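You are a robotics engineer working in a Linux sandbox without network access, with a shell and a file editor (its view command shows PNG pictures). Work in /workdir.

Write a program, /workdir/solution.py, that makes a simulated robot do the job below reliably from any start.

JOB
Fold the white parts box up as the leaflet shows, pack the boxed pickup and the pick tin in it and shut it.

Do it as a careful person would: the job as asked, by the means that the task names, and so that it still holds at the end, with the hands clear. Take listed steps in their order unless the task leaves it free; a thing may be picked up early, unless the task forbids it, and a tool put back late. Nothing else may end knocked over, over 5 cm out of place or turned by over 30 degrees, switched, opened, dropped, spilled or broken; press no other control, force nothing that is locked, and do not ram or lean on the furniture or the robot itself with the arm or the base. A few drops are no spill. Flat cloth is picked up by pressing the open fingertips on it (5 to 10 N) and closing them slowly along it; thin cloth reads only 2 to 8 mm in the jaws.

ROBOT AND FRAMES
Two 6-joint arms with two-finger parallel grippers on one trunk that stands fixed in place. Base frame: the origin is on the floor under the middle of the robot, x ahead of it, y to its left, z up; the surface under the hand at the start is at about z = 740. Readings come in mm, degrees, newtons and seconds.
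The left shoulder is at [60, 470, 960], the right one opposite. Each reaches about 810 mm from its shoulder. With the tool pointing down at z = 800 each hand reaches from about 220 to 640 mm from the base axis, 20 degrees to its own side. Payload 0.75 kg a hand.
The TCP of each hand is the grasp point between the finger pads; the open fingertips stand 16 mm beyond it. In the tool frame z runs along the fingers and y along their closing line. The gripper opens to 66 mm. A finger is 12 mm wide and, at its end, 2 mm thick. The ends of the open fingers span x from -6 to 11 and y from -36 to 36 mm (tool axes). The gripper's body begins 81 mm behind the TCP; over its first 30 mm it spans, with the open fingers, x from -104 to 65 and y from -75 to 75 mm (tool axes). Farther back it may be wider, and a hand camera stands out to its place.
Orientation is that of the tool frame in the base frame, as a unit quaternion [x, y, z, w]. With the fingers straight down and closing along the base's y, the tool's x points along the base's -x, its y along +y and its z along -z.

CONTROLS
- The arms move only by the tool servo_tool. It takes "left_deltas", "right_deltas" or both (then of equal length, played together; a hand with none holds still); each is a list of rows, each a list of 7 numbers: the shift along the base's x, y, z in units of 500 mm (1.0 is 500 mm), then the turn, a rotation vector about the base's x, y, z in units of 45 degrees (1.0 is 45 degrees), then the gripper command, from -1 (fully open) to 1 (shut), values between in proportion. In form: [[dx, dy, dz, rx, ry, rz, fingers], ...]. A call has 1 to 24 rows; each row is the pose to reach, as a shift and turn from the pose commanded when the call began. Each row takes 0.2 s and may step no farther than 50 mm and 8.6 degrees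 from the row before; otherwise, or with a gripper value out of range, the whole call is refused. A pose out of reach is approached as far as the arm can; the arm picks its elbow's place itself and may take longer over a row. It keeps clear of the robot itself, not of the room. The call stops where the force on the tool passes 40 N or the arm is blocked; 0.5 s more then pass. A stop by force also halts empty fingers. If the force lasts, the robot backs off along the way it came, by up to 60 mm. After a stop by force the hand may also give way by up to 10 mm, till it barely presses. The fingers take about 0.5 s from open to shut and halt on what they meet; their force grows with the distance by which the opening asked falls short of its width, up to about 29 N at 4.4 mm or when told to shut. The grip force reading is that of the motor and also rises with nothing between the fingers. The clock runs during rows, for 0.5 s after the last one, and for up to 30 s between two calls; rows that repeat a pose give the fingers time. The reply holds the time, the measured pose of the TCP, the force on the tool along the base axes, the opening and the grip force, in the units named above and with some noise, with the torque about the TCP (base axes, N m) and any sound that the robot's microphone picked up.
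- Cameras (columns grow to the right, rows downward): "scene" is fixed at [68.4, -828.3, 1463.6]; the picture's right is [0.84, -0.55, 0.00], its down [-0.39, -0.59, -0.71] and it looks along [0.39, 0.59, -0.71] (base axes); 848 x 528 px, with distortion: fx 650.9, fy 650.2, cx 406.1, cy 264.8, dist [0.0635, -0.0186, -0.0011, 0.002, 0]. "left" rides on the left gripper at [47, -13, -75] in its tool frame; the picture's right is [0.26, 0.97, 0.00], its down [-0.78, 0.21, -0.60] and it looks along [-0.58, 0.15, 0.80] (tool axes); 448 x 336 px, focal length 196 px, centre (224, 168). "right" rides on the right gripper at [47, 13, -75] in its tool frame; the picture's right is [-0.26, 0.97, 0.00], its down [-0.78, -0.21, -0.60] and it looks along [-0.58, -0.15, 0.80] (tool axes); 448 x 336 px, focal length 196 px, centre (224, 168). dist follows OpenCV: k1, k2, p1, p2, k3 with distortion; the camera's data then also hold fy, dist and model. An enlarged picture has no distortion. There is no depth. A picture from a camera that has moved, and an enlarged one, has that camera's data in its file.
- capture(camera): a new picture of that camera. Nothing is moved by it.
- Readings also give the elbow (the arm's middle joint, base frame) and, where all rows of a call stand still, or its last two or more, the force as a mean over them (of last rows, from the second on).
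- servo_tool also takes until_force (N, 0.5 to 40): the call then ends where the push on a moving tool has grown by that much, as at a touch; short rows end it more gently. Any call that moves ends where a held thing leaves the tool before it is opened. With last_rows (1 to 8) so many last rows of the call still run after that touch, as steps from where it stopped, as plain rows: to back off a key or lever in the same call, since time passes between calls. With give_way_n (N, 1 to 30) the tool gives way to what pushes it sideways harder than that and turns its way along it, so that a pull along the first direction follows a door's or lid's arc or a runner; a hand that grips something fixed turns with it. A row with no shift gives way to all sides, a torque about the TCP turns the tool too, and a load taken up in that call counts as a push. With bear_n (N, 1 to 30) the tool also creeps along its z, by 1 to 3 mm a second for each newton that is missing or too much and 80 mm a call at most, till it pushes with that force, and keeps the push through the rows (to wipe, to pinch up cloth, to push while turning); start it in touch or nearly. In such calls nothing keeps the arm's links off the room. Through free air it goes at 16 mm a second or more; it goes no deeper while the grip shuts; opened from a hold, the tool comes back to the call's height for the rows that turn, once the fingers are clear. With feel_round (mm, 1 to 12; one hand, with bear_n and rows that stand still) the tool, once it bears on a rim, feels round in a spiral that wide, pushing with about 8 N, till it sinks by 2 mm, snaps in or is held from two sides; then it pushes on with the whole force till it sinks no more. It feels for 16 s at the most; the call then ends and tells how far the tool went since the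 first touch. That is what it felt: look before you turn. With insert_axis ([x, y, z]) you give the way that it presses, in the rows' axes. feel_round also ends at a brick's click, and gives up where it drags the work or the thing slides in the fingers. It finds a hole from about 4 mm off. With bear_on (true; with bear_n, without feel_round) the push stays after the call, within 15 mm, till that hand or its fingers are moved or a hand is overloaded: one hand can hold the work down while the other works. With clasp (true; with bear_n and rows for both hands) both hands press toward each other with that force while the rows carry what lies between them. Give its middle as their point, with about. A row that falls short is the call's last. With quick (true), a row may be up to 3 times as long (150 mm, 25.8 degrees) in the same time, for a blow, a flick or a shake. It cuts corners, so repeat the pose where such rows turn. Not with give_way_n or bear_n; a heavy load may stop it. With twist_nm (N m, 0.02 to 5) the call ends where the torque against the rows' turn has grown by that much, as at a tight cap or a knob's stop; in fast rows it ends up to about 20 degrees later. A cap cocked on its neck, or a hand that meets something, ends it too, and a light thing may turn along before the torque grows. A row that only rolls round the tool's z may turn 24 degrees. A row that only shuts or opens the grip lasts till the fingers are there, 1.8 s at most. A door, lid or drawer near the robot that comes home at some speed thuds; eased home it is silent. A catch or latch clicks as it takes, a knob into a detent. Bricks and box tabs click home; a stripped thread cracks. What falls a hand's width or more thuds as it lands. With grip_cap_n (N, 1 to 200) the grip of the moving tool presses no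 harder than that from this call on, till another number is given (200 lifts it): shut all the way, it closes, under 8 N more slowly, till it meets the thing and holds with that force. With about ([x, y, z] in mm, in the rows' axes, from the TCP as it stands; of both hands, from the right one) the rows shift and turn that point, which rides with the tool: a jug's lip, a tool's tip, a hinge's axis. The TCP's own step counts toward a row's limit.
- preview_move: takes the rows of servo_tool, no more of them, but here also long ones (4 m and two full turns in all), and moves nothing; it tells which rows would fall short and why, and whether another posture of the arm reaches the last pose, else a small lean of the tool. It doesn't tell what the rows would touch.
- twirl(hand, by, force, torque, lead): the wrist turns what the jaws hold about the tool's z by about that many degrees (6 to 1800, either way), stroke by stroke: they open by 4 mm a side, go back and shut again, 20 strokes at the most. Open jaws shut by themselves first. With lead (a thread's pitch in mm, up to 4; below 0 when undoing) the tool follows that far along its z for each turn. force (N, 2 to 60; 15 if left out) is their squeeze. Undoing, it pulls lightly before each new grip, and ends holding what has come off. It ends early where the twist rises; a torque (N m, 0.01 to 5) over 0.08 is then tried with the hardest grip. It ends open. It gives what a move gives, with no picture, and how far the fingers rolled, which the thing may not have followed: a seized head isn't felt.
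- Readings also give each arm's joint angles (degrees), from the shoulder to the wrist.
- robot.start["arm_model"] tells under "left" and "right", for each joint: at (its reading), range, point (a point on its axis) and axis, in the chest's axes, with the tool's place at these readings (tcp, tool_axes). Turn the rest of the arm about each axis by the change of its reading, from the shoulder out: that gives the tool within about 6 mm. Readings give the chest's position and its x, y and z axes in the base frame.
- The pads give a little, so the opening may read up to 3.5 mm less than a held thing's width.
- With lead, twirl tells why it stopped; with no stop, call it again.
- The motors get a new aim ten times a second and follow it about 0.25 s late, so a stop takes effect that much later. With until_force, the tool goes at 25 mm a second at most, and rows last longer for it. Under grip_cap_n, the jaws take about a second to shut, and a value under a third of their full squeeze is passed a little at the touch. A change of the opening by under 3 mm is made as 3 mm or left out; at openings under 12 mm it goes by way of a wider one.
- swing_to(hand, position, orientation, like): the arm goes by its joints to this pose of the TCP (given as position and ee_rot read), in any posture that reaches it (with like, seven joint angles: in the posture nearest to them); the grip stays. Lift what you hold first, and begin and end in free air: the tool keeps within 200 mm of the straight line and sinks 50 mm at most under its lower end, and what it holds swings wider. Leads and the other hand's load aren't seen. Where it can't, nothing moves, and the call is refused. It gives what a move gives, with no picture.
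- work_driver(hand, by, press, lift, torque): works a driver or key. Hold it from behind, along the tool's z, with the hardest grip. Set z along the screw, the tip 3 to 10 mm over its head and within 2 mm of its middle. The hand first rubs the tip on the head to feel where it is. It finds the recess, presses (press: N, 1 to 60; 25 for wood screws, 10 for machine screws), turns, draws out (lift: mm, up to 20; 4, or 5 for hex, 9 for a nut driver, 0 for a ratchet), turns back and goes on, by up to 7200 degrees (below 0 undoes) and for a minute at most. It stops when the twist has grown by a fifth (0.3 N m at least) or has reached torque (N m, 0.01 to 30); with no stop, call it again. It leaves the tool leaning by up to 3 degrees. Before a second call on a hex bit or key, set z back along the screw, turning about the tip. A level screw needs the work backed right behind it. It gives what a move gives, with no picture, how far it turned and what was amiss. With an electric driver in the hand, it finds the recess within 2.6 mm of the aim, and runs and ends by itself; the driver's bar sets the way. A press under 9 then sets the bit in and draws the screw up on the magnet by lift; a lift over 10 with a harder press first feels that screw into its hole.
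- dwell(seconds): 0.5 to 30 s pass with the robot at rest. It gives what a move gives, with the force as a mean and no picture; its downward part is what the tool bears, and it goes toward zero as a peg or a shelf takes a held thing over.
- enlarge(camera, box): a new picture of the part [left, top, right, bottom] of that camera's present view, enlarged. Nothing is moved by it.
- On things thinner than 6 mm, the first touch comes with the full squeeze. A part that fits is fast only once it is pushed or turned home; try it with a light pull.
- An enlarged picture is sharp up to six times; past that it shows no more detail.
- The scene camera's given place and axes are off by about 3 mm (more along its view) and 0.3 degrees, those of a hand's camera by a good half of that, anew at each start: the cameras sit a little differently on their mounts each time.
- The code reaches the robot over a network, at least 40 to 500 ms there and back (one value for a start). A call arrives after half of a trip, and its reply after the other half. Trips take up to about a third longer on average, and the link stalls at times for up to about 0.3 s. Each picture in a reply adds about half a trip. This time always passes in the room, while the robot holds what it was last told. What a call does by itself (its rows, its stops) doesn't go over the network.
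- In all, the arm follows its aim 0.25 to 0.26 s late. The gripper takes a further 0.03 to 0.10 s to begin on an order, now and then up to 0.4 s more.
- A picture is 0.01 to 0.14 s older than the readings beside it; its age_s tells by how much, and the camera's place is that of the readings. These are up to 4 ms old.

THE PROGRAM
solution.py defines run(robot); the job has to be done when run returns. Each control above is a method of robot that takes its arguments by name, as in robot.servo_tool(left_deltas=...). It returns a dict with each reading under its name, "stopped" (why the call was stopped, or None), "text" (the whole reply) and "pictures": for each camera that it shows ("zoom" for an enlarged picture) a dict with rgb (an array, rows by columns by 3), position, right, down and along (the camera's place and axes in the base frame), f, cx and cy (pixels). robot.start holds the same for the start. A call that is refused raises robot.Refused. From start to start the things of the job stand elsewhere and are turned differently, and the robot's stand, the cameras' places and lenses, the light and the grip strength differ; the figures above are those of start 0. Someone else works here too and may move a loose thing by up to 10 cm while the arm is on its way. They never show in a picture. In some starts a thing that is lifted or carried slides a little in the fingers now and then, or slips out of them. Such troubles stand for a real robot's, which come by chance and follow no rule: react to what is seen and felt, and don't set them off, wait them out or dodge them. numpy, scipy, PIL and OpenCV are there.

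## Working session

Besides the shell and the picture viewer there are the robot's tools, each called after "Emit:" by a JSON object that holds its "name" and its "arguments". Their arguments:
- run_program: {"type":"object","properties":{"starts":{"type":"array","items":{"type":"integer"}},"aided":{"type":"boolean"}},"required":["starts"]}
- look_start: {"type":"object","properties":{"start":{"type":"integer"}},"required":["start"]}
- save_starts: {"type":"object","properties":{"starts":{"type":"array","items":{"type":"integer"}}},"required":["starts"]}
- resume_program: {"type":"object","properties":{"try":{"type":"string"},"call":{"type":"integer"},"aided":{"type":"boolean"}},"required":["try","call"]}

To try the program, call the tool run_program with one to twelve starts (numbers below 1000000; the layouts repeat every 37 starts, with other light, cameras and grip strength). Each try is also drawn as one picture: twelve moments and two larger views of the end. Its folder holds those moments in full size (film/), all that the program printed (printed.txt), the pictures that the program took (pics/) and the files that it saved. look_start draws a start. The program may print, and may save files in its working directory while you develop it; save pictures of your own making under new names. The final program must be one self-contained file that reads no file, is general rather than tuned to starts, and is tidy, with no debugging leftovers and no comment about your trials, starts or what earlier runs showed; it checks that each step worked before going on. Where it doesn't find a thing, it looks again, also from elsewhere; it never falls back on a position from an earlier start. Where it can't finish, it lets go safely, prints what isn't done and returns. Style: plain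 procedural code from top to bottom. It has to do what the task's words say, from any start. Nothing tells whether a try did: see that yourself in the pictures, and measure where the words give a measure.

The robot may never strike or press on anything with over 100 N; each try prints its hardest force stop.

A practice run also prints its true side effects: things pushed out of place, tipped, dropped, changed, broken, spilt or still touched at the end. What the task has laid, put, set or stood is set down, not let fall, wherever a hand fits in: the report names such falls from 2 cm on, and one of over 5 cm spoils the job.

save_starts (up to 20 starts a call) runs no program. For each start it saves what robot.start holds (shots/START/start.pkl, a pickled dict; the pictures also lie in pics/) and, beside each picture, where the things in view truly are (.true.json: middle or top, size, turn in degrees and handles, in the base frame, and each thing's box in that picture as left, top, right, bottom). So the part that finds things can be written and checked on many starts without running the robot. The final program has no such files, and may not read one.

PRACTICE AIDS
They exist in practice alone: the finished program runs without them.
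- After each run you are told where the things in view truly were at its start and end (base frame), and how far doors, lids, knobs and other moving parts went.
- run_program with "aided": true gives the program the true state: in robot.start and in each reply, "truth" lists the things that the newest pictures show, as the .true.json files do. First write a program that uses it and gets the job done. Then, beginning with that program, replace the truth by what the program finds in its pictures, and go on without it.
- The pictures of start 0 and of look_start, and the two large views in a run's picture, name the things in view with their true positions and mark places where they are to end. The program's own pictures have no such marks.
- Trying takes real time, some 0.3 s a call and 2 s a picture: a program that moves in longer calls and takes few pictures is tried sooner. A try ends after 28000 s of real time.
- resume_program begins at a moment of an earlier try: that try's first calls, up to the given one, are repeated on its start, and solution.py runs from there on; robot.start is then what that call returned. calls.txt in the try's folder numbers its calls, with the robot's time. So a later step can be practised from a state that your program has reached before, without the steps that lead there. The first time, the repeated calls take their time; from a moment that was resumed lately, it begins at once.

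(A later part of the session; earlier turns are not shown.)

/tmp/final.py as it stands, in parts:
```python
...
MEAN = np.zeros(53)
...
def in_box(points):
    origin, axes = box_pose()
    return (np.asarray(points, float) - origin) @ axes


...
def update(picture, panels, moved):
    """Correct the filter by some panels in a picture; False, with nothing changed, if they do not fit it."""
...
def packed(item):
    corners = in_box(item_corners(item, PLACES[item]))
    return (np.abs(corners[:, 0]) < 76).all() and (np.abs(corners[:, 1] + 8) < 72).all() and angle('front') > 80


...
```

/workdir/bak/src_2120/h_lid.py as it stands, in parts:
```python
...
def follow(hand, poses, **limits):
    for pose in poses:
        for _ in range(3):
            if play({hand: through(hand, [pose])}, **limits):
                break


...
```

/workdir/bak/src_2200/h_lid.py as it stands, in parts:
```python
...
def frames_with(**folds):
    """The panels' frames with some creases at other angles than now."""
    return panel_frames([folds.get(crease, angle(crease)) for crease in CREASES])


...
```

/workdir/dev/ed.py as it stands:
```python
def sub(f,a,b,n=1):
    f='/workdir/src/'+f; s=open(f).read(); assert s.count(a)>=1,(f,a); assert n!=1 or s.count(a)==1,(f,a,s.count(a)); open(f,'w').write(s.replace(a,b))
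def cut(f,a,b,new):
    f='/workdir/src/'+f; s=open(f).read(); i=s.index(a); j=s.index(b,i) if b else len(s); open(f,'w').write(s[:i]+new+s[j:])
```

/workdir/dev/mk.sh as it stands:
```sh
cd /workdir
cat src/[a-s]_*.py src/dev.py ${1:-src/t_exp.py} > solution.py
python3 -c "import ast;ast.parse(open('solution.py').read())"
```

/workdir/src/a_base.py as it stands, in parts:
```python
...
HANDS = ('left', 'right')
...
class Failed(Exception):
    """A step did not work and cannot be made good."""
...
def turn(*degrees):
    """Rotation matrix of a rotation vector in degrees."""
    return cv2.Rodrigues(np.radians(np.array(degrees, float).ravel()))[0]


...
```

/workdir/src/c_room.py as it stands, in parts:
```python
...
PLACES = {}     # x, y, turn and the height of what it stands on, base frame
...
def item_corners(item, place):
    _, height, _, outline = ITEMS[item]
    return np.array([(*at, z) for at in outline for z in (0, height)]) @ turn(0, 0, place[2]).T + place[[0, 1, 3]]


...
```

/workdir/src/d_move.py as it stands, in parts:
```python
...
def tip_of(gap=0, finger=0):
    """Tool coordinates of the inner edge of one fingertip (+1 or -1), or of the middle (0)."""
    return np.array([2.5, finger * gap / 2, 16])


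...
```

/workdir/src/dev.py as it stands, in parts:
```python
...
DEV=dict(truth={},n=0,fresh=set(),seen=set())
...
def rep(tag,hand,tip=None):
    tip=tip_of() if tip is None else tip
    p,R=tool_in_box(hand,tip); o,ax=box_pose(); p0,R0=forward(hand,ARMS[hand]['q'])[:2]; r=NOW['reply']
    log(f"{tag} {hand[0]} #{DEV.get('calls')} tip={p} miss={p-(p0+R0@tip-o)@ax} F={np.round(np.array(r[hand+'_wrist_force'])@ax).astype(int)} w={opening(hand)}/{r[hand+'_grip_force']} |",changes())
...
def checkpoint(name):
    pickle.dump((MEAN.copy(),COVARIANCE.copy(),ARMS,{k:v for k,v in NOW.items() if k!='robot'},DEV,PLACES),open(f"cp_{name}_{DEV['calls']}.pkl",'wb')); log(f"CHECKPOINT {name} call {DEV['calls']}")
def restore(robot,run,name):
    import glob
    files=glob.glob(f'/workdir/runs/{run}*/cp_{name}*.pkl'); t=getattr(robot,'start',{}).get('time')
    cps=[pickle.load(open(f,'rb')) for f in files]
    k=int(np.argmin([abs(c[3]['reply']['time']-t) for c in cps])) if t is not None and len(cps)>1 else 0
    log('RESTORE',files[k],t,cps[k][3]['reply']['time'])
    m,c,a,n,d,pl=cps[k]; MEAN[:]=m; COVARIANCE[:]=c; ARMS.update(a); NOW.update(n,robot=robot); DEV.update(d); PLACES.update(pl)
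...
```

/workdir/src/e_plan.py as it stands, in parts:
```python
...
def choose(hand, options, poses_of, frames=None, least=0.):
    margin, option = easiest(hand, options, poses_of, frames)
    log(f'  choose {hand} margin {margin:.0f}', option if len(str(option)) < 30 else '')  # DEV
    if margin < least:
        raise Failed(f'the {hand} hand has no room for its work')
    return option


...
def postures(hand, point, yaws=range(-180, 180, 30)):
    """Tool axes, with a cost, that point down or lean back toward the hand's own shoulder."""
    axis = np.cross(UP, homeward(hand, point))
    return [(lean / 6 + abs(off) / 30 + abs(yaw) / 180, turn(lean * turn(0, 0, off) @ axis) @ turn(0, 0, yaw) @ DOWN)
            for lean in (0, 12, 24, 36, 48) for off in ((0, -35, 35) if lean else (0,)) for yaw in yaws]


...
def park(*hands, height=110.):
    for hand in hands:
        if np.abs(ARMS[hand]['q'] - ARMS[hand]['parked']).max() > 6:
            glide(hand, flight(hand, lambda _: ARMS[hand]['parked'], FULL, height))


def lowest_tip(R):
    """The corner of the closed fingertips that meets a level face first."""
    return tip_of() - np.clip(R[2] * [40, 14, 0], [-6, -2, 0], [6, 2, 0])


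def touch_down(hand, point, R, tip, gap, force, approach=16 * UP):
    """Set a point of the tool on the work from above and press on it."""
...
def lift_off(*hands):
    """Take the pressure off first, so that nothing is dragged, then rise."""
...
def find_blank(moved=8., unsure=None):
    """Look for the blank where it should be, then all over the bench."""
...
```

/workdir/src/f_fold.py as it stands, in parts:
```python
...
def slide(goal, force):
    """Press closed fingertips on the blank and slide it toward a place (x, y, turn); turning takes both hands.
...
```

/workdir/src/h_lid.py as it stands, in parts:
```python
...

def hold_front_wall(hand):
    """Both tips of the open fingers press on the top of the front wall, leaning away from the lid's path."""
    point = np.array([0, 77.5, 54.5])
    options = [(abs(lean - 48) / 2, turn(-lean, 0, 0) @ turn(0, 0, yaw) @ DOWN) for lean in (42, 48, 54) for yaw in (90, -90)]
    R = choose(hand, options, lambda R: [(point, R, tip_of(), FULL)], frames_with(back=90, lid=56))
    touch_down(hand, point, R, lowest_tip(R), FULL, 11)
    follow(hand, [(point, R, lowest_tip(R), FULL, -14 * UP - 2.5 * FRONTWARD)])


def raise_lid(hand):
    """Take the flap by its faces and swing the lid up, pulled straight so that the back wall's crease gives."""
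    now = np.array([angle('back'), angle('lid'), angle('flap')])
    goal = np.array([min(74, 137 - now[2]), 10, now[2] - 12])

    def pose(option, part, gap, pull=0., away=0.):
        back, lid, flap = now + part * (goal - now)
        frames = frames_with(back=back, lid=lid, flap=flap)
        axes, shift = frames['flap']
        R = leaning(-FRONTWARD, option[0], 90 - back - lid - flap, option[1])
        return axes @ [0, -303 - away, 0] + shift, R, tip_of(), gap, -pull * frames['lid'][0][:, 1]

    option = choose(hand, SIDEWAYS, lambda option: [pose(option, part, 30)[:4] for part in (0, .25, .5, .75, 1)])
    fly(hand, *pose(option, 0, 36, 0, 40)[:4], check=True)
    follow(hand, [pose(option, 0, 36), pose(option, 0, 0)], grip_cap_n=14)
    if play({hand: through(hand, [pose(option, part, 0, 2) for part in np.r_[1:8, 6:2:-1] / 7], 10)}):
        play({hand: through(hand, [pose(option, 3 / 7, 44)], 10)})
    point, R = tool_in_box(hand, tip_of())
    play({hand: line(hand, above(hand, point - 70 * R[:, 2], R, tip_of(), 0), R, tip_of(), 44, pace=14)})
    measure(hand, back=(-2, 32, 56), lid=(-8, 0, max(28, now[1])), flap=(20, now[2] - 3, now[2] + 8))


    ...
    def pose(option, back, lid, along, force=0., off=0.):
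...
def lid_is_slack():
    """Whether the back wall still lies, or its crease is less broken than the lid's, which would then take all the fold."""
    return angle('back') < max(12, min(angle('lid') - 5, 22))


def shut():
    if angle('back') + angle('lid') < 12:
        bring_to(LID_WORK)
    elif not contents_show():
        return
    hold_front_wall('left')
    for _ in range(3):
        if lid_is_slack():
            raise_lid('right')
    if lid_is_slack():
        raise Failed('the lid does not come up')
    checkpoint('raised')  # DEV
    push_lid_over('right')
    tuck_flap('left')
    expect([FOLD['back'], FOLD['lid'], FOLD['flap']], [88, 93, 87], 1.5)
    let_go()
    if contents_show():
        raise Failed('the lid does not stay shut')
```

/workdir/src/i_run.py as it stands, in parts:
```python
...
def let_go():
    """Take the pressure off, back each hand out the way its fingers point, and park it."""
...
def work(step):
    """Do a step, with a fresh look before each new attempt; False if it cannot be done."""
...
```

```bash
cd /workdir; cat > /tmp/e.py <<'EOF'
exec(open('/workdir/dev/ed.py').read())
sub('f_fold.py','''        let_go()
        if not slide(goal + [6 * (too_near and along != 0), 0, 0], force):
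            force = max(4, force - 3)
        park(*HANDS)
        find_blank()
''','''        let_go()
        inside = {item: in_box(PLACES[item][[0, 1, 3]]) for item in PLACES if packed(item)}
        if not slide(goal + [6 * (too_near and along != 0), 0, 0], force):
            force = max(4, force - 3)
        park(*HANDS)
        find_blank()
        for item, spot in inside.items():
            PLACES[item][:2] = MEAN[:2] + (turn(0, 0, MEAN[2]) @ spot)[:2]
''')
sub('h_lid.py','''def hold_front_wall(hand):''','''def hold_contents(hand):
    """The closed fingertips press on the packed pickup, so that the rear of the box does not rise with the lid."""
    point = in_box(item_corners('pickup', PLACES['pickup'])[1::2].mean(0))
    options = [(cost + abs(np.degrees(np.arccos(-R[2, 2])) - 36) / 2, R) for cost, R in postures(hand, point)]
    R = choose(hand, options, lambda R: [(point, R, tip_of(), 0)], frames_with(back=75, lid=25))
    touch_down(hand, point, R, lowest_tip(R), 0, 11)
    rep('  hold', hand)  # DEV


def hold_front_wall(hand):''')
sub('h_lid.py','''    follow(hand, [pose(option, 0, 36), pose(option, 0, 0)], grip_cap_n=14)''','''    follow(hand, [pose(option, 0, 36, 0, 12), pose(option, 0, 28), pose(option, 0, 0)], grip_cap_n=14)''')
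sub('h_lid.py','''    hold_front_wall('left')
    for _ in range(3):
        if lid_is_slack():
            raise_lid('right')
    if lid_is_slack():
        raise Failed('the lid does not come up')
    checkpoint('raised')  # DEV
''','''    if lid_is_slack():
        hold_contents('left')
        for _ in range(3):
            if lid_is_slack():
                raise_lid('right')
        lift_off('left')
    if lid_is_slack():
        raise Failed('the lid does not come up')
    hold_front_wall('left')
    checkpoint('raised')  # DEV
''')
EOF
python3 /tmp/e.py; cat > src/t_exp.py <<'EOF'
def run(robot):
    restore(robot,'062_start88','pack'); DEV.update(most=1,fails=0)
    work(shut)
EOF
sh dev/mk.sh
```

```text
(no output)
```

Emit:
{"name": "resume_program", "arguments": {"try": "runs/062_start88", "call": 689, "aided": true}}

```text
start 88: the program ran to its end; ended at 1592 s after 80 calls; force stops 0; side effects: none; picture: runs/064_start88/film.png
truly, at the start (base frame, mm): white parts box middle [358.0, -42.0, 741.0], turned -149.0 degrees; boxed pickup middle [363.0, 201.0, 750.0], turned -108.0 degrees; white parts box inside top [359.0, -43.0, 743.0], turned -149.0 degrees; pick tin middle [317.0, 329.0, 749.0], turned -109.0 degrees; white parts box right side middle [262.0, -100.0, 741.0], turned to -0.0 degrees (shut 90.0, open 0.0); white parts box front wall middle [303.0, 50.0, 741.0], turned to -0.0 degrees (shut 90.0, open 0.0); white parts box back wall middle [414.0, -133.0, 741.0], turned to -0.0 degrees (shut 90.0, open 0.0); white parts box left side middle [454.0, 16.0, 741.0], turned to 0.0 degrees (shut 90.0, open 0.0); white parts box wall top middle [288.0, 75.0, 741.0], turned to -0.0 degrees (shut 90.0, open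 0.0); white parts box right front ear middle [207.0, -7.0, 741.0], turned to -0.0 degrees (shut 90.0, open 0.0); white parts box right back ear middle [317.0, -191.0, 741.0], turned to 0.0 degrees (shut 90.0, open 0.0); white parts box left front ear middle [398.0, 108.0, 741.0], turned to -0.0 degrees (shut 90.0, open 0.0); white parts box left back ear middle [509.0, -75.0, 741.0], turned to 0.0 degrees (shut 90.0, open 0.0); white parts box inner wall middle [273.0, 99.0, 741.0], turned to -0.0 degrees (shut 90.0, open 0.0); white parts box lid middle [466.0, -221.0, 741.0], turned to 0.0 degrees (shut 90.0, open 0.0); white parts box right lid wing middle [381.0, -276.0, 741.0], turned to 0.0 degrees (shut 90.0, open 0.0)
truly, at the end (base frame, mm): white parts box middle [396.0, -39.0, 741.0], turned -179.0 degrees; white parts box inside top [396.0, -41.0, 743.0], turned -179.0 degrees; bush nut middle [291.0, -505.0, 753.0], turned -90.0 degrees; green power lead middle [340.0, 471.0, 743.0]; bush nut middle [291.0, -547.0, 753.0], turned -90.0 degrees; bush nut middle [291.0, -589.0, 753.0], turned -90.0 degrees; green power plug middle [433.0, 502.0, 745.0], turned -90.0 degrees; green power plug middle [433.0, 438.0, 745.0], turned -90.0 degrees; peg board middle [274.0, -610.0, 749.0], turned -90.0 degrees; red jack plug middle [423.0, 577.0, 747.0], turned -90.0 degrees; machine head middle [276.0, -783.0, 759.0], turned 90.0 degrees; white parts box right back ear middle [339.0, -118.0, 767.0], turned to 89.5 degrees (shut 90.0, open 0.0); white parts box back wall middle [397.0, -122.0, 767.0], turned to 87.7 degrees (shut 90.0, open 0.0)
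truly, parts that move: white parts box right side turns from 90 (shut) to 0 (open) degrees: -0 at the start, -0 to 91.2 on the way, 89.7 at the end; white parts box front wall turns from 90 (shut) to 0 (open) degrees: -0 at the start, -0 to 89.9 on the way, 89.5 at the end; white parts box back wall turns from 90 (shut) to 0 (open) degrees: -0 at the start, -0.1 to 90.6 on the way, 87.7 at the end; white parts box left side turns from 90 (shut) to 0 (open) degrees: 0 at the start, 0 to 89.7 on the way, 89.7 at the end; white parts box wall top turns from 90 (shut) to 0 (open) degrees: -0 at the start, -0 to 93.9 on the way, 92.9 at the end; white parts box right front ear turns from 90 (shut) to 0 (open) degrees: -0 at the start, -0 to -0 on the way, -0 at the end; white parts box right back ear turns from 90 (shut) to 0 (open) degrees: 0 at the start, 0 to 91.5 on the way, 89.5 at the end; white parts box left front ear turns from 90 (shut) to 0 (open) degrees: -0 at the start, -0 to 89.6 on the way, 89.6 at the end
```

```bash
cd /workdir; cut -c1-220 runs/064_start88/log.txt
```

```text
RESTORE /workdir/runs/062_start88/cp_pack_689.pkl 1427.3 1427.2
STEP shut 0
  slide [395.1   7.5   0.4] [392. -55.   0.] {'right': 25}
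  look133 r97/153 T=90~2(94) Ebn=95~1(80) box=[395.1   6.9   0.5] off=[ 1.1 -4.1 -0.5] BAD
  slid r #698 tip=[  -3.3 -212.8    6.5] miss=[1.1 4.3 1. ] F=[3 2 8] w=0.0/0.0 | box=397,-41,1 t0
  look134 s339/364  box=[397.4 -45.2  -0.1] off=[ 0.4 -4.2 -1.1]
  choose left margin 24 
  look135 l100/140 T=90~2(94) I=90~2(85) Ebn=95~1(80) box=[397.3 -44.7   0.1] off=[ 0.3 -3.7 -0.9] BAD
  hold l #706 tip=[-35.2 -12.3  28.1] miss=[1.  0.6 0.4] F=[ 2 -3 13] w=0.0/16.8 | 
  choose right margin 22 (1, 10)
  look136 r172/193 T=90~2(94) I=90~2(85) Ebn=95~1(80) box=[396.6 -44.1   0.2] off=[-0.4 -3.1 -0.8] BAD
    . r #710 tip=[   2.9 -303.7   24. ] miss=[2.9 0.7 0.4] F=[ 1 -1  1] w=36.0/0.2 | 
    . r #711 tip=[   0.5 -296.9   13.3] miss=[ 0.5 -0.  -0.9] F=[-2  0  1] w=27.7/0.1 | 
    . r #712 tip=[   1.  -295.9   14. ] miss=[ 1.   1.  -0.2] F=[-3  1  4] w=1.8/27.9 | 
  look137 s130/154 r102/110 s274/311 r180/203 B=25~1(24) L=5~1(6) P=49~1(48) Ebn=95~1(88) box=[396.7 -44.7   0.2] off=[-0.3 -3.7 -0.8] BAD
  choose left margin 25 
  look138 l278/309 Ebn=94~1(88) box=[397.  -44.8   0.1] off=[ 0.  -3.8 -0.9] BAD
    . l #727 tip=[-4.  74.3 53.1] miss=[-4.  -3.2 -1.4] F=[ 0 -1 16] w=65.5/0.1 | Sn=89 Ebn=88 T=92 I=88 B=24 L=6 P=48 box=396,-38,0 t0
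CHECKPOINT raised call 727
  choose right margin 25 (1, -10)
    . r #730 tip=[  -0.1 -259.9   91.7] miss=[-0.1 -0.7  0.1] F=[3 0 0] w=0.0/16.0 | Sf=90
    . r #731 tip=[  -0.6 -206.5  139.5] miss=[-0.6 -0.2  1.8] F=[-1 -1 -3] w=0.0/15.9 | B=41 L=10
    . r #732 tip=[  -0.3 -152.2  151.1] miss=[-0.3  0.1  0.5] F=[-4 -2  1] w=11.2/0.1 | B=56 L=14
    . r #733 tip=[   0.2 -107.7  139.2] miss=[ 0.2 -0.   0.6] F=[-3 -2  2] w=42.1/0.1 | B=70 L=16
    . r #734 tip=[ -0.3 -78.2 113.1] miss=[-0.3 -1.3  0.3] F=[-3 -3  2] w=65.9/0.1 | B=84
    . r #735 tip=[  1.7 -61.5  93.5] miss=[ 1.7 -3.  -0.2] F=[-3 -5  4] w=65.9/0.1 | Ebn=91 B=91 L=26
    . r #736 tip=[  1.7 -53.6  87.1] miss=[ 1.7 -0.1  2. ] F=[-2 -3  4] w=63.4/0.8 | L=40
    . r #737 tip=[  1.6 -48.2  79.9] miss=[ 1.6 -0.6  1.3] F=[-3 -2  5] w=60.8/1.5 | L=53
  choose left margin 5 (-1, 10)
  look139 s171/181 l71/74 I=91~2(87) box=[396.  -41.8  -0.2] off=[-0.  -3.8 -1.2]
    . l #743 tip=[  0.4  77.6 158.7] miss=[ 0.4 -0.  -1.4] F=[-4  3  1] w=34.2/0.1 | L=54
    . l #744 tip=[ -0.3  68.4 123.7] miss=[-0.3  0.5 -2.7] F=[-3  3  2] w=34.2/0.3 | L=57 P=71
    . l #745 tip=[ -0.2  61.7 116.8] miss=[-0.2  0.5 -2.1] F=[-5  5  2] w=34.2/0.3 | P=90
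    . l #746 tip=[  2.2  53.2 113.6] miss=[ 2.2  1.  -0.7] F=[-3  6  2] w=28.8/1.0 | B=89 P=110
    . l #747 tip=[  0.2  57.4 100.2] miss=[ 0.2 -1.4  1. ] F=[2 1 3] w=29.2/1.2 | B=86 L=66 P=104
    . l #748 tip=[ 0.3 60.7 89. ] miss=[ 0.3 -1.4  1.2] F=[1 2 4] w=29.2/1.4 | Ebf=89 Ebn=89 L=72 P=102
  look140 s52/63 l16/17 s171/193 l32/43 I=91~2(87) L=71~1(72) P=102~1(102) Ebn=94~1(89) box=[395.8 -43.1  -0.4] off=[-0.2 -4.1 -0.4] BAD
    . l #751 tip=[ 1.  63.  80.7] miss=[ 1.  -1.1  2. ] F=[0 2 3] w=29.2/1.3 | L=75
    . l #752 tip=[ 1.2 64.7 70.9] miss=[ 1.2 -1.4  1.1] F=[2 1 2] w=26.3/0.7 | L=80 box=396,-40,0 t0
   STOP stopped in row 3 (left hand): the held thing left the tool; the commanded pose is now the measured one
    . l #754 tip=[ 0.3 66.2 61.2] miss=[0. 0. 0.] F=[ 0  2 -2] w=21.2/3.0 | L=85 P=99
    . l #755 tip=[-1.5 53.5 73.8] miss=[-1.5  1.  -2.8] F=[-4  3  2] w=28.4/0.6 | P=91
    . l #756 tip=[-1.  54.7 73.6] miss=[-1.   2.2 -3. ] F=[-5  4  1] w=31.3/0.1 | 
    . l #757 tip=[-0.9 54.4 71.9] miss=[-0.9  1.5 -2.4] F=[ 6 -6 -1] w=65.9/0.0 | L=87
    . l #758 tip=[-1.3 57.9 59.4] miss=[-1.3  4.  -5.4] F=[ 1 -1  2] w=65.9/0.0 | L=91 P=88
    . l #759 tip=[-0.9 59.7 50. ] miss=[-0.9  5.3 -5.4] F=[ 0 -2  6] w=65.9/0.1 | B=88 L=94 P=85
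  contents [0, 0]
CHECKPOINT shut call 769
```

```bash
cd /workdir; python3 - <<'EOF'
exec(open('/workdir/dev/ed.py').read())
sub('h_lid.py','pose(option, part, 0, 2) for part','pose(option, part, 0, 3) for part')
EOF
cp src/t_full.txt src/t_exp.py; sh dev/mk.sh
```

```text
(no output)
```

Emit:
{"name": "run_program", "arguments": {"starts": [113,114,115,117,118,122,126,127,125,120,129,123], "aided": true}}

```text
start 113: the program ran to its end; ended at 1857 s after 914 calls; force stops 1, the hardest at 40 N; side effects: none; picture: runs/065_start113/film.png
truly, at the start (base frame, mm): white parts box middle [472.0, -159.0, 741.0], turned 171.0 degrees; boxed pickup middle [593.0, 163.0, 750.0], turned 171.0 degrees; white parts box inside top [472.0, -160.0, 743.0], turned 171.0 degrees; pick tin middle [315.0, 100.0, 749.0], turned -12.0 degrees; white parts box right side middle [361.0, -141.0, 741.0], turned to -0.0 degrees (shut 90.0, open 0.0); white parts box right back ear middle [344.0, -246.0, 741.0], turned to 0.0 degrees (shut 90.0, open 0.0); white parts box right front ear middle [379.0, -35.0, 741.0], turned to -0.0 degrees (shut 90.0, open 0.0); red jack plug middle [423.0, 477.0, 747.0], turned -90.0 degrees; white parts box back wall middle [455.0, -264.0, 741.0], turned to -0.0 degrees (shut 90.0, open 0.0); white parts box front wall middle [489.0, -53.0, 741.0], turned to -0.0 degrees (shut 90.0, open 0.0); white parts box wall top middle [494.0, -24.0, 741.0], turned to -0.0 degrees (shut 90.0, open 0.0); white parts box right lid wing middle [338.0, -352.0, 741.0], turned to 0.0 degrees (shut 90.0, open 0.0); white parts box inner wall middle [498.0, 4.0, 741.0], turned to -0.0 degrees (shut 90.0, open 0.0); white parts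 box lid middle [439.0, -365.0, 741.0], turned to 0.0 degrees (shut 90.0, open 0.0); white parts box left side middle [583.0, -177.0, 741.0], turned to 0.0 degrees (shut 90.0, open 0.0); green power plug middle [433.0, 402.0, 745.0], turned -90.0 degrees
truly, at the end (base frame, mm): white parts box middle [388.0, -41.0, 741.0], turned -176.0 degrees; boxed pickup middle [350.0, -50.0, 753.0], turned 93.0 degrees; white parts box inside top [388.0, -43.0, 743.0], turned -176.0 degrees; green power lead middle [340.0, 371.0, 743.0]; bush nut middle [291.0, -605.0, 753.0], turned -90.0 degrees; red jack plug middle [423.0, 477.0, 747.0], turned -90.0 degrees; green power plug middle [433.0, 402.0, 745.0], turned -90.0 degrees; bush nut middle [291.0, -647.0, 753.0], turned -90.0 degrees; green power plug middle [433.0, 338.0, 745.0], turned -90.0 degrees; bush nut middle [291.0, -689.0, 753.0], turned -90.0 degrees; peg board middle [274.0, -710.0, 749.0], turned -90.0 degrees; white parts box back wall middle [393.0, -124.0, 767.0], turned to 87.7 degrees (shut 90.0, open 0.0)
truly, parts that move: white parts box right side turns from 90 (shut) to 0 (open) degrees: -0 at the start, -0 to 160.5 on the way, 91.1 at the end; white parts box right back ear turns from 90 (shut) to 0 (open) degrees: 0 at the start, -69.7 to 172 on the way, 89.6 at the end; white parts box right front ear turns from 90 (shut) to 0 (open) degrees: -0 at the start, -69.4 to 172 on the way, 89.6 at the end; white parts box back wall turns from 90 (shut) to 0 (open) degrees: -0 at the start, -0.4 to 90.7 on the way, 87.7 at the end; white parts box front wall turns from 90 (shut) to 0 (open) degrees: -0 at the start, -0.2 to 90.6 on the way, 89.5 at the end; white parts box wall top turns from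 90 (shut) to 0 (open) degrees: -0 at the start, -0.3 to 97.4 on the way, 94.7 at the end; white parts box right lid wing turns from 90 (shut) to 0 (open) degrees: 0 at the start, 0 to 172 on the way, 91.5 at the end; white parts box inner wall turns from 90 (shut) to 0 (open) degrees: -0 at the start, -0 to 109 on the way, 84.4 at the end
The box is folded, packed and shut.

start 114: the program ran to its end; ended at 1707 s after 865 calls; force stops 0; side effects: none; picture: runs/065_start114/film.png
truly, at the start (base frame, mm): white parts box middle [468.0, -124.0, 741.0], turned 176.0 degrees; boxed pickup middle [490.0, 246.0, 750.0], turned 40.0 degrees; white parts box inside top [468.0, -125.0, 743.0], turned 176.0 degrees; pick tin middle [615.0, 80.0, 749.0], turned -16.0 degrees; white parts box right side middle [356.0, -117.0, 741.0], turned to -0.0 degrees (shut 90.0, open 0.0); white parts box right front ear middle [363.0, -9.0, 741.0], turned to -0.0 degrees (shut 90.0, open 0.0); white parts box right back ear middle [350.0, -223.0, 741.0], turned to 0.0 degrees (shut 90.0, open 0.0); white parts box front wall middle [475.0, -16.0, 741.0], turned to -0.0 degrees (shut 90.0, open 0.0); white parts box back wall middle [461.0, -231.0, 741.0], turned to -0.0 degrees (shut 90.0, open 0.0); white parts box inner wall middle [478.0, 41.0, 741.0], turned to -0.0 degrees (shut 90.0, open 0.0); white parts box wall top middle [477.0, 12.0, 741.0], turned to -0.0 degrees (shut 90.0, open 0.0); white parts box left side middle [580.0, -130.0, 741.0], turned to 0.0 degrees (shut 90.0, open 0.0); white parts box left front ear middle [587.0, -23.0, 741.0], turned to -0.0 degrees (shut 90.0, open 0.0); white parts box left back ear middle [573.0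, -237.0, 741.0], turned to 0.0 degrees (shut 90.0, open 0.0); white parts box right lid wing middle [353.0, -329.0, 741.0], turned to 0.0 degrees (shut 90.0, open 0.0); white parts box lid middle [455.0, -332.0, 741.0], turned to 0.0 degrees (shut 90.0, open 0.0)
truly, at the end (base frame, mm): white parts box middle [404.0, -47.0, 741.0], turned 179.0 degrees; white parts box inside top [404.0, -49.0, 743.0], turned 179.0 degrees; bush nut middle [391.0, -555.0, 753.0], turned -90.0 degrees; bush nut middle [391.0, -597.0, 753.0], turned -90.0 degrees; green power lead middle [440.0, 421.0, 743.0]; peg board middle [374.0, -660.0, 749.0], turned -90.0 degrees; red jack plug middle [523.0, 527.0, 747.0], turned -90.0 degrees; green power plug middle [533.0, 452.0, 745.0], turned -90.0 degrees; green power plug middle [533.0, 388.0, 745.0], turned -90.0 degrees; white parts box back wall middle [403.0, -129.0, 767.0], turned to 87.7 degrees (shut 90.0, open 0.0); machine head middle [376.0, -833.0, 759.0], turned 90.0 degrees
truly, parts that move: white parts box right side turns from 90 (shut) to 0 (open) degrees: -0 at the start, -0 to 160.6 on the way, 89.6 at the end; white parts box right front ear turns from 90 (shut) to 0 (open) degrees: -0 at the start, -68.9 to 172 on the way, 89.6 at the end; white parts box right back ear turns from 90 (shut) to 0 (open) degrees: 0 at the start, -69.1 to 172 on the way, 90.5 at the end; white parts box front wall turns from 90 (shut) to 0 (open) degrees: -0 at the start, -0.2 to 90.6 on the way, 89.4 at the end; white parts box back wall turns from 90 (shut) to 0 (open) degrees: -0 at the start, -0.9 to 90.5 on the way, 87.7 at the end; white parts box inner wall turns from 90 (shut) to 0 (open) degrees: -0 at the start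, -0.1 to 103.4 on the way, 91.5 at the end; white parts box wall top turns from 90 (shut) to 0 (open) degrees: -0 at the start, -0.2 to 97.3 on the way, 87.7 at the end; white parts box left side turns from 90 (shut) to 0 (open) degrees: 0 at the start, 0 to 152.7 on the way, 89.6 at the end
The box is folded, packed and shut.

start 115: the program ran to its end; ended at 2067 s after 1001 calls; force stops 0; side effects: none; picture: runs/065_start115/film.png
truly, at the start (base frame, mm): white parts box middle [328.0, -105.0, 741.0], turned 172.0 degrees; boxed pickup middle [554.0, 214.0, 750.0], turned -171.0 degrees; white parts box inside top [328.0, -107.0, 743.0], turned 172.0 degrees; pick tin middle [377.0, 276.0, 749.0], turned -58.0 degrees; white parts box left back ear middle [423.0, -227.0, 741.0], turned to 0.0 degrees (shut 90.0, open 0.0); white parts box left side middle [439.0, -121.0, 741.0], turned to 0.0 degrees (shut 90.0, open 0.0); white parts box back wall middle [313.0, -211.0, 741.0], turned to -0.0 degrees (shut 90.0, open 0.0); white parts box left lid wing middle [398.0, -330.0, 741.0], turned to 0.0 degrees (shut 90.0, open 0.0); white parts box lid middle [298.0, -312.0, 741.0], turned to 0.0 degrees (shut 90.0, open 0.0); white parts box left front ear middle [454.0, -15.0, 741.0], turned to -0.0 degrees (shut 90.0, open 0.0); white parts box front wall middle [343.0, 1.0, 741.0], turned to -0.0 degrees (shut 90.0, open 0.0); white parts box right back ear middle [202.0, -195.0, 741.0], turned to 0.0 degrees (shut 90.0, open 0.0); white parts box right side middle [217.0, -89.0, 741.0], turned to -0.0 degrees (shut 90.0, open 0.0); white parts box wall top middle [347.0, 30.0, 741.0], turned to -0.0 degrees (shut 90.0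, open 0.0); white parts box inner wall middle [351.0, 58.0, 741.0], turned to -0.0 degrees (shut 90.0, open 0.0); white parts box right lid wing middle [197.0, -301.0, 741.0], turned to 0.0 degrees (shut 90.0, open 0.0)
truly, at the end (base frame, mm): white parts box middle [400.0, -33.0, 741.0], turned -179.0 degrees; white parts box inside top [400.0, -35.0, 743.0], turned -179.0 degrees; bush nut middle [291.0, -555.0, 753.0], turned -90.0 degrees; green power lead middle [340.0, 421.0, 743.0]; bush nut middle [291.0, -597.0, 753.0], turned -90.0 degrees; red jack plug middle [423.0, 527.0, 747.0], turned -90.0 degrees; green power plug middle [433.0, 452.0, 745.0], turned -90.0 degrees; bush nut middle [291.0, -639.0, 753.0], turned -90.0 degrees; green power plug middle [433.0, 388.0, 745.0], turned -90.0 degrees; peg board middle [274.0, -660.0, 749.0], turned -90.0 degrees; white parts box right back ear middle [344.0, -113.0, 767.0], turned to 89.5 degrees (shut 90.0, open 0.0); white parts box back wall middle [402.0, -116.0, 767.0], turned to 87.7 degrees (shut 90.0, open 0.0); machine head middle [277.0, -833.0, 759.0], turned 90.0 degrees
truly, parts that move: white parts box left back ear turns from 90 (shut) to 0 (open) degrees: 0 at the start, -69.9 to 172 on the way, 89.5 at the end; white parts box left side turns from 90 (shut) to 0 (open) degrees: 0 at the start, 0 to 160.8 on the way, 89.8 at the end; white parts box back wall turns from 90 (shut) to 0 (open) degrees: -0 at the start, -0.3 to 90.6 on the way, 87.7 at the end; white parts box left lid wing turns from 90 (shut) to 0 (open) degrees: 0 at the start, 0 to 166.8 on the way, 90.1 at the end; white parts box lid turns from 90 (shut) to 0 (open) degrees: 0 at the start, -0.3 to 94.8 on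 the way, 94.8 at the end; white parts box left front ear turns from 90 (shut) to 0 (open) degrees: -0 at the start, -69.7 to 172 on the way, 89.6 at the end; white parts box front wall turns from 90 (shut) to 0 (open) degrees: -0 at the start, -0.2 to 90.6 on the way, 89.4 at the end; white parts box right back ear turns from 90 (shut) to 0 (open) degrees: 0 at the start, -47.4 to 172 on the way, 89.5 at the end
raise_sides: the far side does not stay up
The box is folded, packed and shut.

start 117: the program ran to its end; ended at 1816 s after 790 calls; force stops 0; side effects: none; picture: runs/065_start117/film.png
truly, at the start (base frame, mm): white parts box middle [381.0, -161.0, 741.0], turned -148.0 degrees; boxed pickup middle [424.0, 248.0, 750.0], turned -179.0 degrees; white parts box inside top [382.0, -162.0, 743.0], turned -148.0 degrees; pick tin middle [406.0, 114.0, 749.0], turned 8.0 degrees; white parts box right side middle [286.0, -221.0, 741.0], turned to -0.0 degrees (shut 90.0, open 0.0); white parts box front wall middle [324.0, -70.0, 741.0], turned to -0.0 degrees (shut 90.0, open 0.0); white parts box right front ear middle [229.0, -130.0, 741.0], turned to -0.0 degrees (shut 90.0, open 0.0); white parts box wall top middle [308.0, -46.0, 741.0], turned to -0.0 degrees (shut 90.0, open 0.0); white parts box inner wall middle [293.0, -22.0, 741.0], turned to -0.0 degrees (shut 90.0, open 0.0); white parts box back wall middle [439.0, -251.0, 741.0], turned to -0.0 degrees (shut 90.0, open 0.0); white parts box right back ear middle [344.0, -311.0, 741.0], turned to 0.0 degrees (shut 90.0, open 0.0); white parts box left side middle [476.0, -100.0, 741.0], turned to 0.0 degrees (shut 90.0, open 0.0); white parts box left front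 ear middle [418.0, -10.0, 741.0], turned to -0.0 degrees (shut 90.0, open 0.0); white parts box left back ear middle [533.0, -191.0, 741.0], turned to 0.0 degrees (shut 90.0, open 0.0); white parts box lid middle [493.0, -337.0, 741.0], turned to 0.0 degrees (shut 90.0, open 0.0); white parts box right lid wing middle [409.0, -394.0, 741.0], turned to 0.0 degrees (shut 90.0, open 0.0)
truly, at the end (base frame, mm): white parts box middle [394.0, -32.0, 741.0], turned -179.0 degrees; white parts box inside top [394.0, -34.0, 743.0], turned -179.0 degrees; red jack plug middle [423.0, 477.0, 747.0], turned -90.0 degrees; green power lead middle [340.0, 371.0, 743.0]; bush nut middle [291.0, -605.0, 753.0], turned -90.0 degrees; green power plug middle [433.0, 402.0, 745.0], turned -90.0 degrees; bush nut middle [291.0, -647.0, 753.0], turned -90.0 degrees; green power plug middle [433.0, 338.0, 745.0], turned -90.0 degrees; bush nut middle [291.0, -689.0, 753.0], turned -90.0 degrees; peg board middle [274.0, -710.0, 749.0], turned -90.0 degrees; white parts box back wall middle [394.0, -115.0, 767.0], turned to 87.7 degrees (shut 90.0, open 0.0)
truly, parts that move: white parts box right side turns from 90 (shut) to 0 (open) degrees: -0 at the start, -0 to 157.3 on the way, 89.9 at the end; white parts box front wall turns from 90 (shut) to 0 (open) degrees: -0 at the start, -0.2 to 90.6 on the way, 89.5 at the end; white parts box right front ear turns from 90 (shut) to 0 (open) degrees: -0 at the start, -58 to 172 on the way, 89.6 at the end; white parts box wall top turns from 90 (shut) to 0 (open) degrees: -0 at the start, -0 to 98 on the way, 94.7 at the end; white parts box inner wall turns from 90 (shut) to 0 (open) degrees: -0 at the start, -0.2 to 109.6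 on the way, 84.4 at the end; white parts box back wall turns from 90 (shut) to 0 (open) degrees: -0 at the start, -0.5 to 90.6 on the way, 87.7 at the end; white parts box right back ear turns from 90 (shut) to 0 (open) degrees: 0 at the start, -58.3 to 172 on the way, 89.5 at the end; white parts box left side turns from 90 (shut) to 0 (open) degrees: 0 at the start, 0 to 152.9 on the way, 90 at the end
The box is folded, packed and shut.

start 118: the program ran to its end; ended at 1776 s after 778 calls; force stops 0; side effects: none; picture: runs/065_start118/film.png
truly, at the start (base frame, mm): white parts box middle [448.0, 31.0, 741.0], turned -169.0 degrees; boxed pickup middle [570.0, 201.0, 750.0], turned 137.0 degrees; white parts box inside top [449.0, 29.0, 743.0], turned -169.0 degrees; pick tin middle [297.0, 316.0, 749.0], turned 88.0 degrees; white parts box right side middle [338.0, 9.0, 741.0], turned to -0.0 degrees (shut 90.0, open 0.0); white parts box right back ear middle [360.0, -96.0, 741.0], turned to 0.0 degrees (shut 90.0, open 0.0); white parts box back wall middle [470.0, -74.0, 741.0], turned to -0.0 degrees (shut 90.0, open 0.0); white parts box right front ear middle [317.0, 114.0, 741.0], turned to -0.0 degrees (shut 90.0, open 0.0); white parts box right lid wing middle [391.0, -198.0, 741.0], turned to 0.0 degrees (shut 90.0, open 0.0); white parts box front wall middle [427.0, 136.0, 741.0], turned to -0.0 degrees (shut 90.0, open 0.0); white parts box wall top middle [421.0, 164.0, 741.0], turned to -0.0 degrees (shut 90.0, open 0.0); white parts box lid middle [490.0, -174.0, 741.0], turned to 0.0 degrees (shut 90.0, open 0.0); white parts box inner wall middle [416.0, 192.0, 741.0], turned to -0.0 degrees (shut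 90.0, open 0.0); green power plug middle [433.0, 438.0, 745.0], turned -90.0 degrees; white parts box left side middle [558.0, 53.0, 741.0], turned to 0.0 degrees (shut 90.0, open 0.0); white parts box left back ear middle [579.0, -51.0, 741.0], turned to 0.0 degrees (shut 90.0, open 0.0)
truly, at the end (base frame, mm): white parts box middle [396.0, -43.0, 741.0], turned -179.0 degrees; white parts box inside top [396.0, -45.0, 743.0], turned -179.0 degrees; bush nut middle [291.0, -505.0, 753.0], turned -90.0 degrees; green power lead middle [340.0, 471.0, 743.0]; bush nut middle [291.0, -547.0, 753.0], turned -90.0 degrees; bush nut middle [291.0, -589.0, 753.0], turned -90.0 degrees; green power plug middle [433.0, 438.0, 745.0], turned -90.0 degrees; green power plug middle [433.0, 502.0, 745.0], turned -90.0 degrees; peg board middle [274.0, -610.0, 749.0], turned -90.0 degrees; red jack plug middle [423.0, 577.0, 747.0], turned -90.0 degrees; machine head middle [276.0, -783.0, 759.0], turned 90.0 degrees; white parts box back wall middle [397.0, -126.0, 767.0], turned to 87.7 degrees (shut 90.0, open 0.0)
truly, parts that move: white parts box right side turns from 90 (shut) to 0 (open) degrees: -0 at the start, -0 to 157.3 on the way, 90.8 at the end; white parts box right back ear turns from 90 (shut) to 0 (open) degrees: 0 at the start, -58.1 to 172 on the way, 89.5 at the end; white parts box back wall turns from 90 (shut) to 0 (open) degrees: -0 at the start, -0.2 to 90.6 on the way, 87.7 at the end; white parts box right front ear turns from 90 (shut) to 0 (open) degrees: -0 at the start, -57.9 to 172 on the way, 89.6 at the end; white parts box right lid wing turns from 90 (shut) to 0 (open) degrees: 0 at the start, 0 to 172 on the way, 92.9 at the end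; white parts box front wall turns from 90 (shut) to 0 (open) degrees: -0 at the start, -0.2 to 90.6 on the way, 89.5 at the end; white parts box wall top turns from 90 (shut) to 0 (open) degrees: -0 at the start, -0.2 to 97.3 on the way, 93.3 at the end; white parts box lid turns from 90 (shut) to 0 (open) degrees: 0 at the start, -0.3 to 94.8 on the way, 94.8 at the end
The box is folded, packed and shut.

start 122: the program ran to its end; ended at 1612 s after 746 calls; force stops 0; side effects: none; picture: runs/065_start122/film.png
truly, at the start (base frame, mm): white parts box middle [427.0, -110.0, 741.0], turned -163.0 degrees; boxed pickup middle [354.0, 241.0, 750.0], turned 93.0 degrees; white parts box inside top [427.0, -112.0, 743.0], turned -163.0 degrees; pick tin middle [515.0, 115.0, 749.0], turned -13.0 degrees; white parts box right side middle [319.0, -142.0, 741.0], turned to -0.0 degrees (shut 90.0, open 0.0); white parts box back wall middle [458.0, -213.0, 741.0], turned to -0.0 degrees (shut 90.0, open 0.0); white parts box right back ear middle [350.0, -244.0, 741.0], turned to 0.0 degrees (shut 90.0, open 0.0); white parts box front wall middle [396.0, -7.0, 741.0], turned to -0.0 degrees (shut 90.0, open 0.0); white parts box right front ear middle [289.0, -39.0, 741.0], turned to -0.0 degrees (shut 90.0, open 0.0); white parts box left side middle [534.0, -78.0, 741.0], turned to 0.0 degrees (shut 90.0, open 0.0); white parts box wall top middle [388.0, 21.0, 741.0], turned to -0.0 degrees (shut 90.0, open 0.0); white parts box left back ear middle [565.0, -180.0, 741.0], turned to 0.0 degrees (shut 90.0, open 0.0); white parts box inner wall middle [379.0, 48.0, 741.0], turned to -0.0 degrees (shut 90.0, open 0.0); white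 parts box left front ear middle [503.0, 25.0, 741.0], turned to -0.0 degrees (shut 90.0, open 0.0); white parts box lid middle [487.0, -310.0, 741.0], turned to 0.0 degrees (shut 90.0, open 0.0); white parts box right lid wing middle [391.0, -343.0, 741.0], turned to 0.0 degrees (shut 90.0, open 0.0)
truly, at the end (base frame, mm): white parts box middle [393.0, -45.0, 741.0], turned -179.0 degrees; white parts box inside top [393.0, -46.0, 743.0], turned -179.0 degrees; bush nut middle [341.0, -605.0, 753.0], turned -90.0 degrees; green power lead middle [390.0, 371.0, 743.0]; red jack plug middle [473.0, 477.0, 747.0], turned -90.0 degrees; bush nut middle [341.0, -647.0, 753.0], turned -90.0 degrees; green power plug middle [483.0, 402.0, 745.0], turned -90.0 degrees; bush nut middle [341.0, -689.0, 753.0], turned -90.0 degrees; green power plug middle [483.0, 338.0, 745.0], turned -90.0 degrees; peg board middle [324.0, -710.0, 749.0], turned -90.0 degrees; white parts box right back ear middle [336.0, -124.0, 767.0], turned to 89.5 degrees (shut 90.0, open 0.0); white parts box back wall middle [394.0, -127.0, 767.0], turned to 87.7 degrees (shut 90.0, open 0.0)
truly, parts that move: white parts box right side turns from 90 (shut) to 0 (open) degrees: -0 at the start, -0 to 156.6 on the way, 89.7 at the end; white parts box back wall turns from 90 (shut) to 0 (open) degrees: -0 at the start, -0.1 to 90.6 on the way, 87.7 at the end; white parts box right back ear turns from 90 (shut) to 0 (open) degrees: 0 at the start, -55.4 to 172 on the way, 89.5 at the end; white parts box front wall turns from 90 (shut) to 0 (open) degrees: -0 at the start, -0.2 to 90.6 on the way, 89.5 at the end; white parts box right front ear turns from 90 (shut) to 0 (open) degrees: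 -0 at the start, -55.1 to 172 on the way, 89.6 at the end; white parts box left side turns from 90 (shut) to 0 (open) degrees: 0 at the start, 0 to 155.7 on the way, 90 at the end; white parts box wall top turns from 90 (shut) to 0 (open) degrees: -0 at the start, -0.3 to 97.2 on the way, 94.5 at the end; white parts box left back ear turns from 90 (shut) to 0 (open) degrees: 0 at the start, -52.1 to 172 on the way, 89.5 at the end
The box is folded, packed and shut.

start 126: the program ran to its end; ended at 2031 s after 890 calls; force stops 1, the hardest at 40 N; side effects: none; picture: runs/065_start126/film.png
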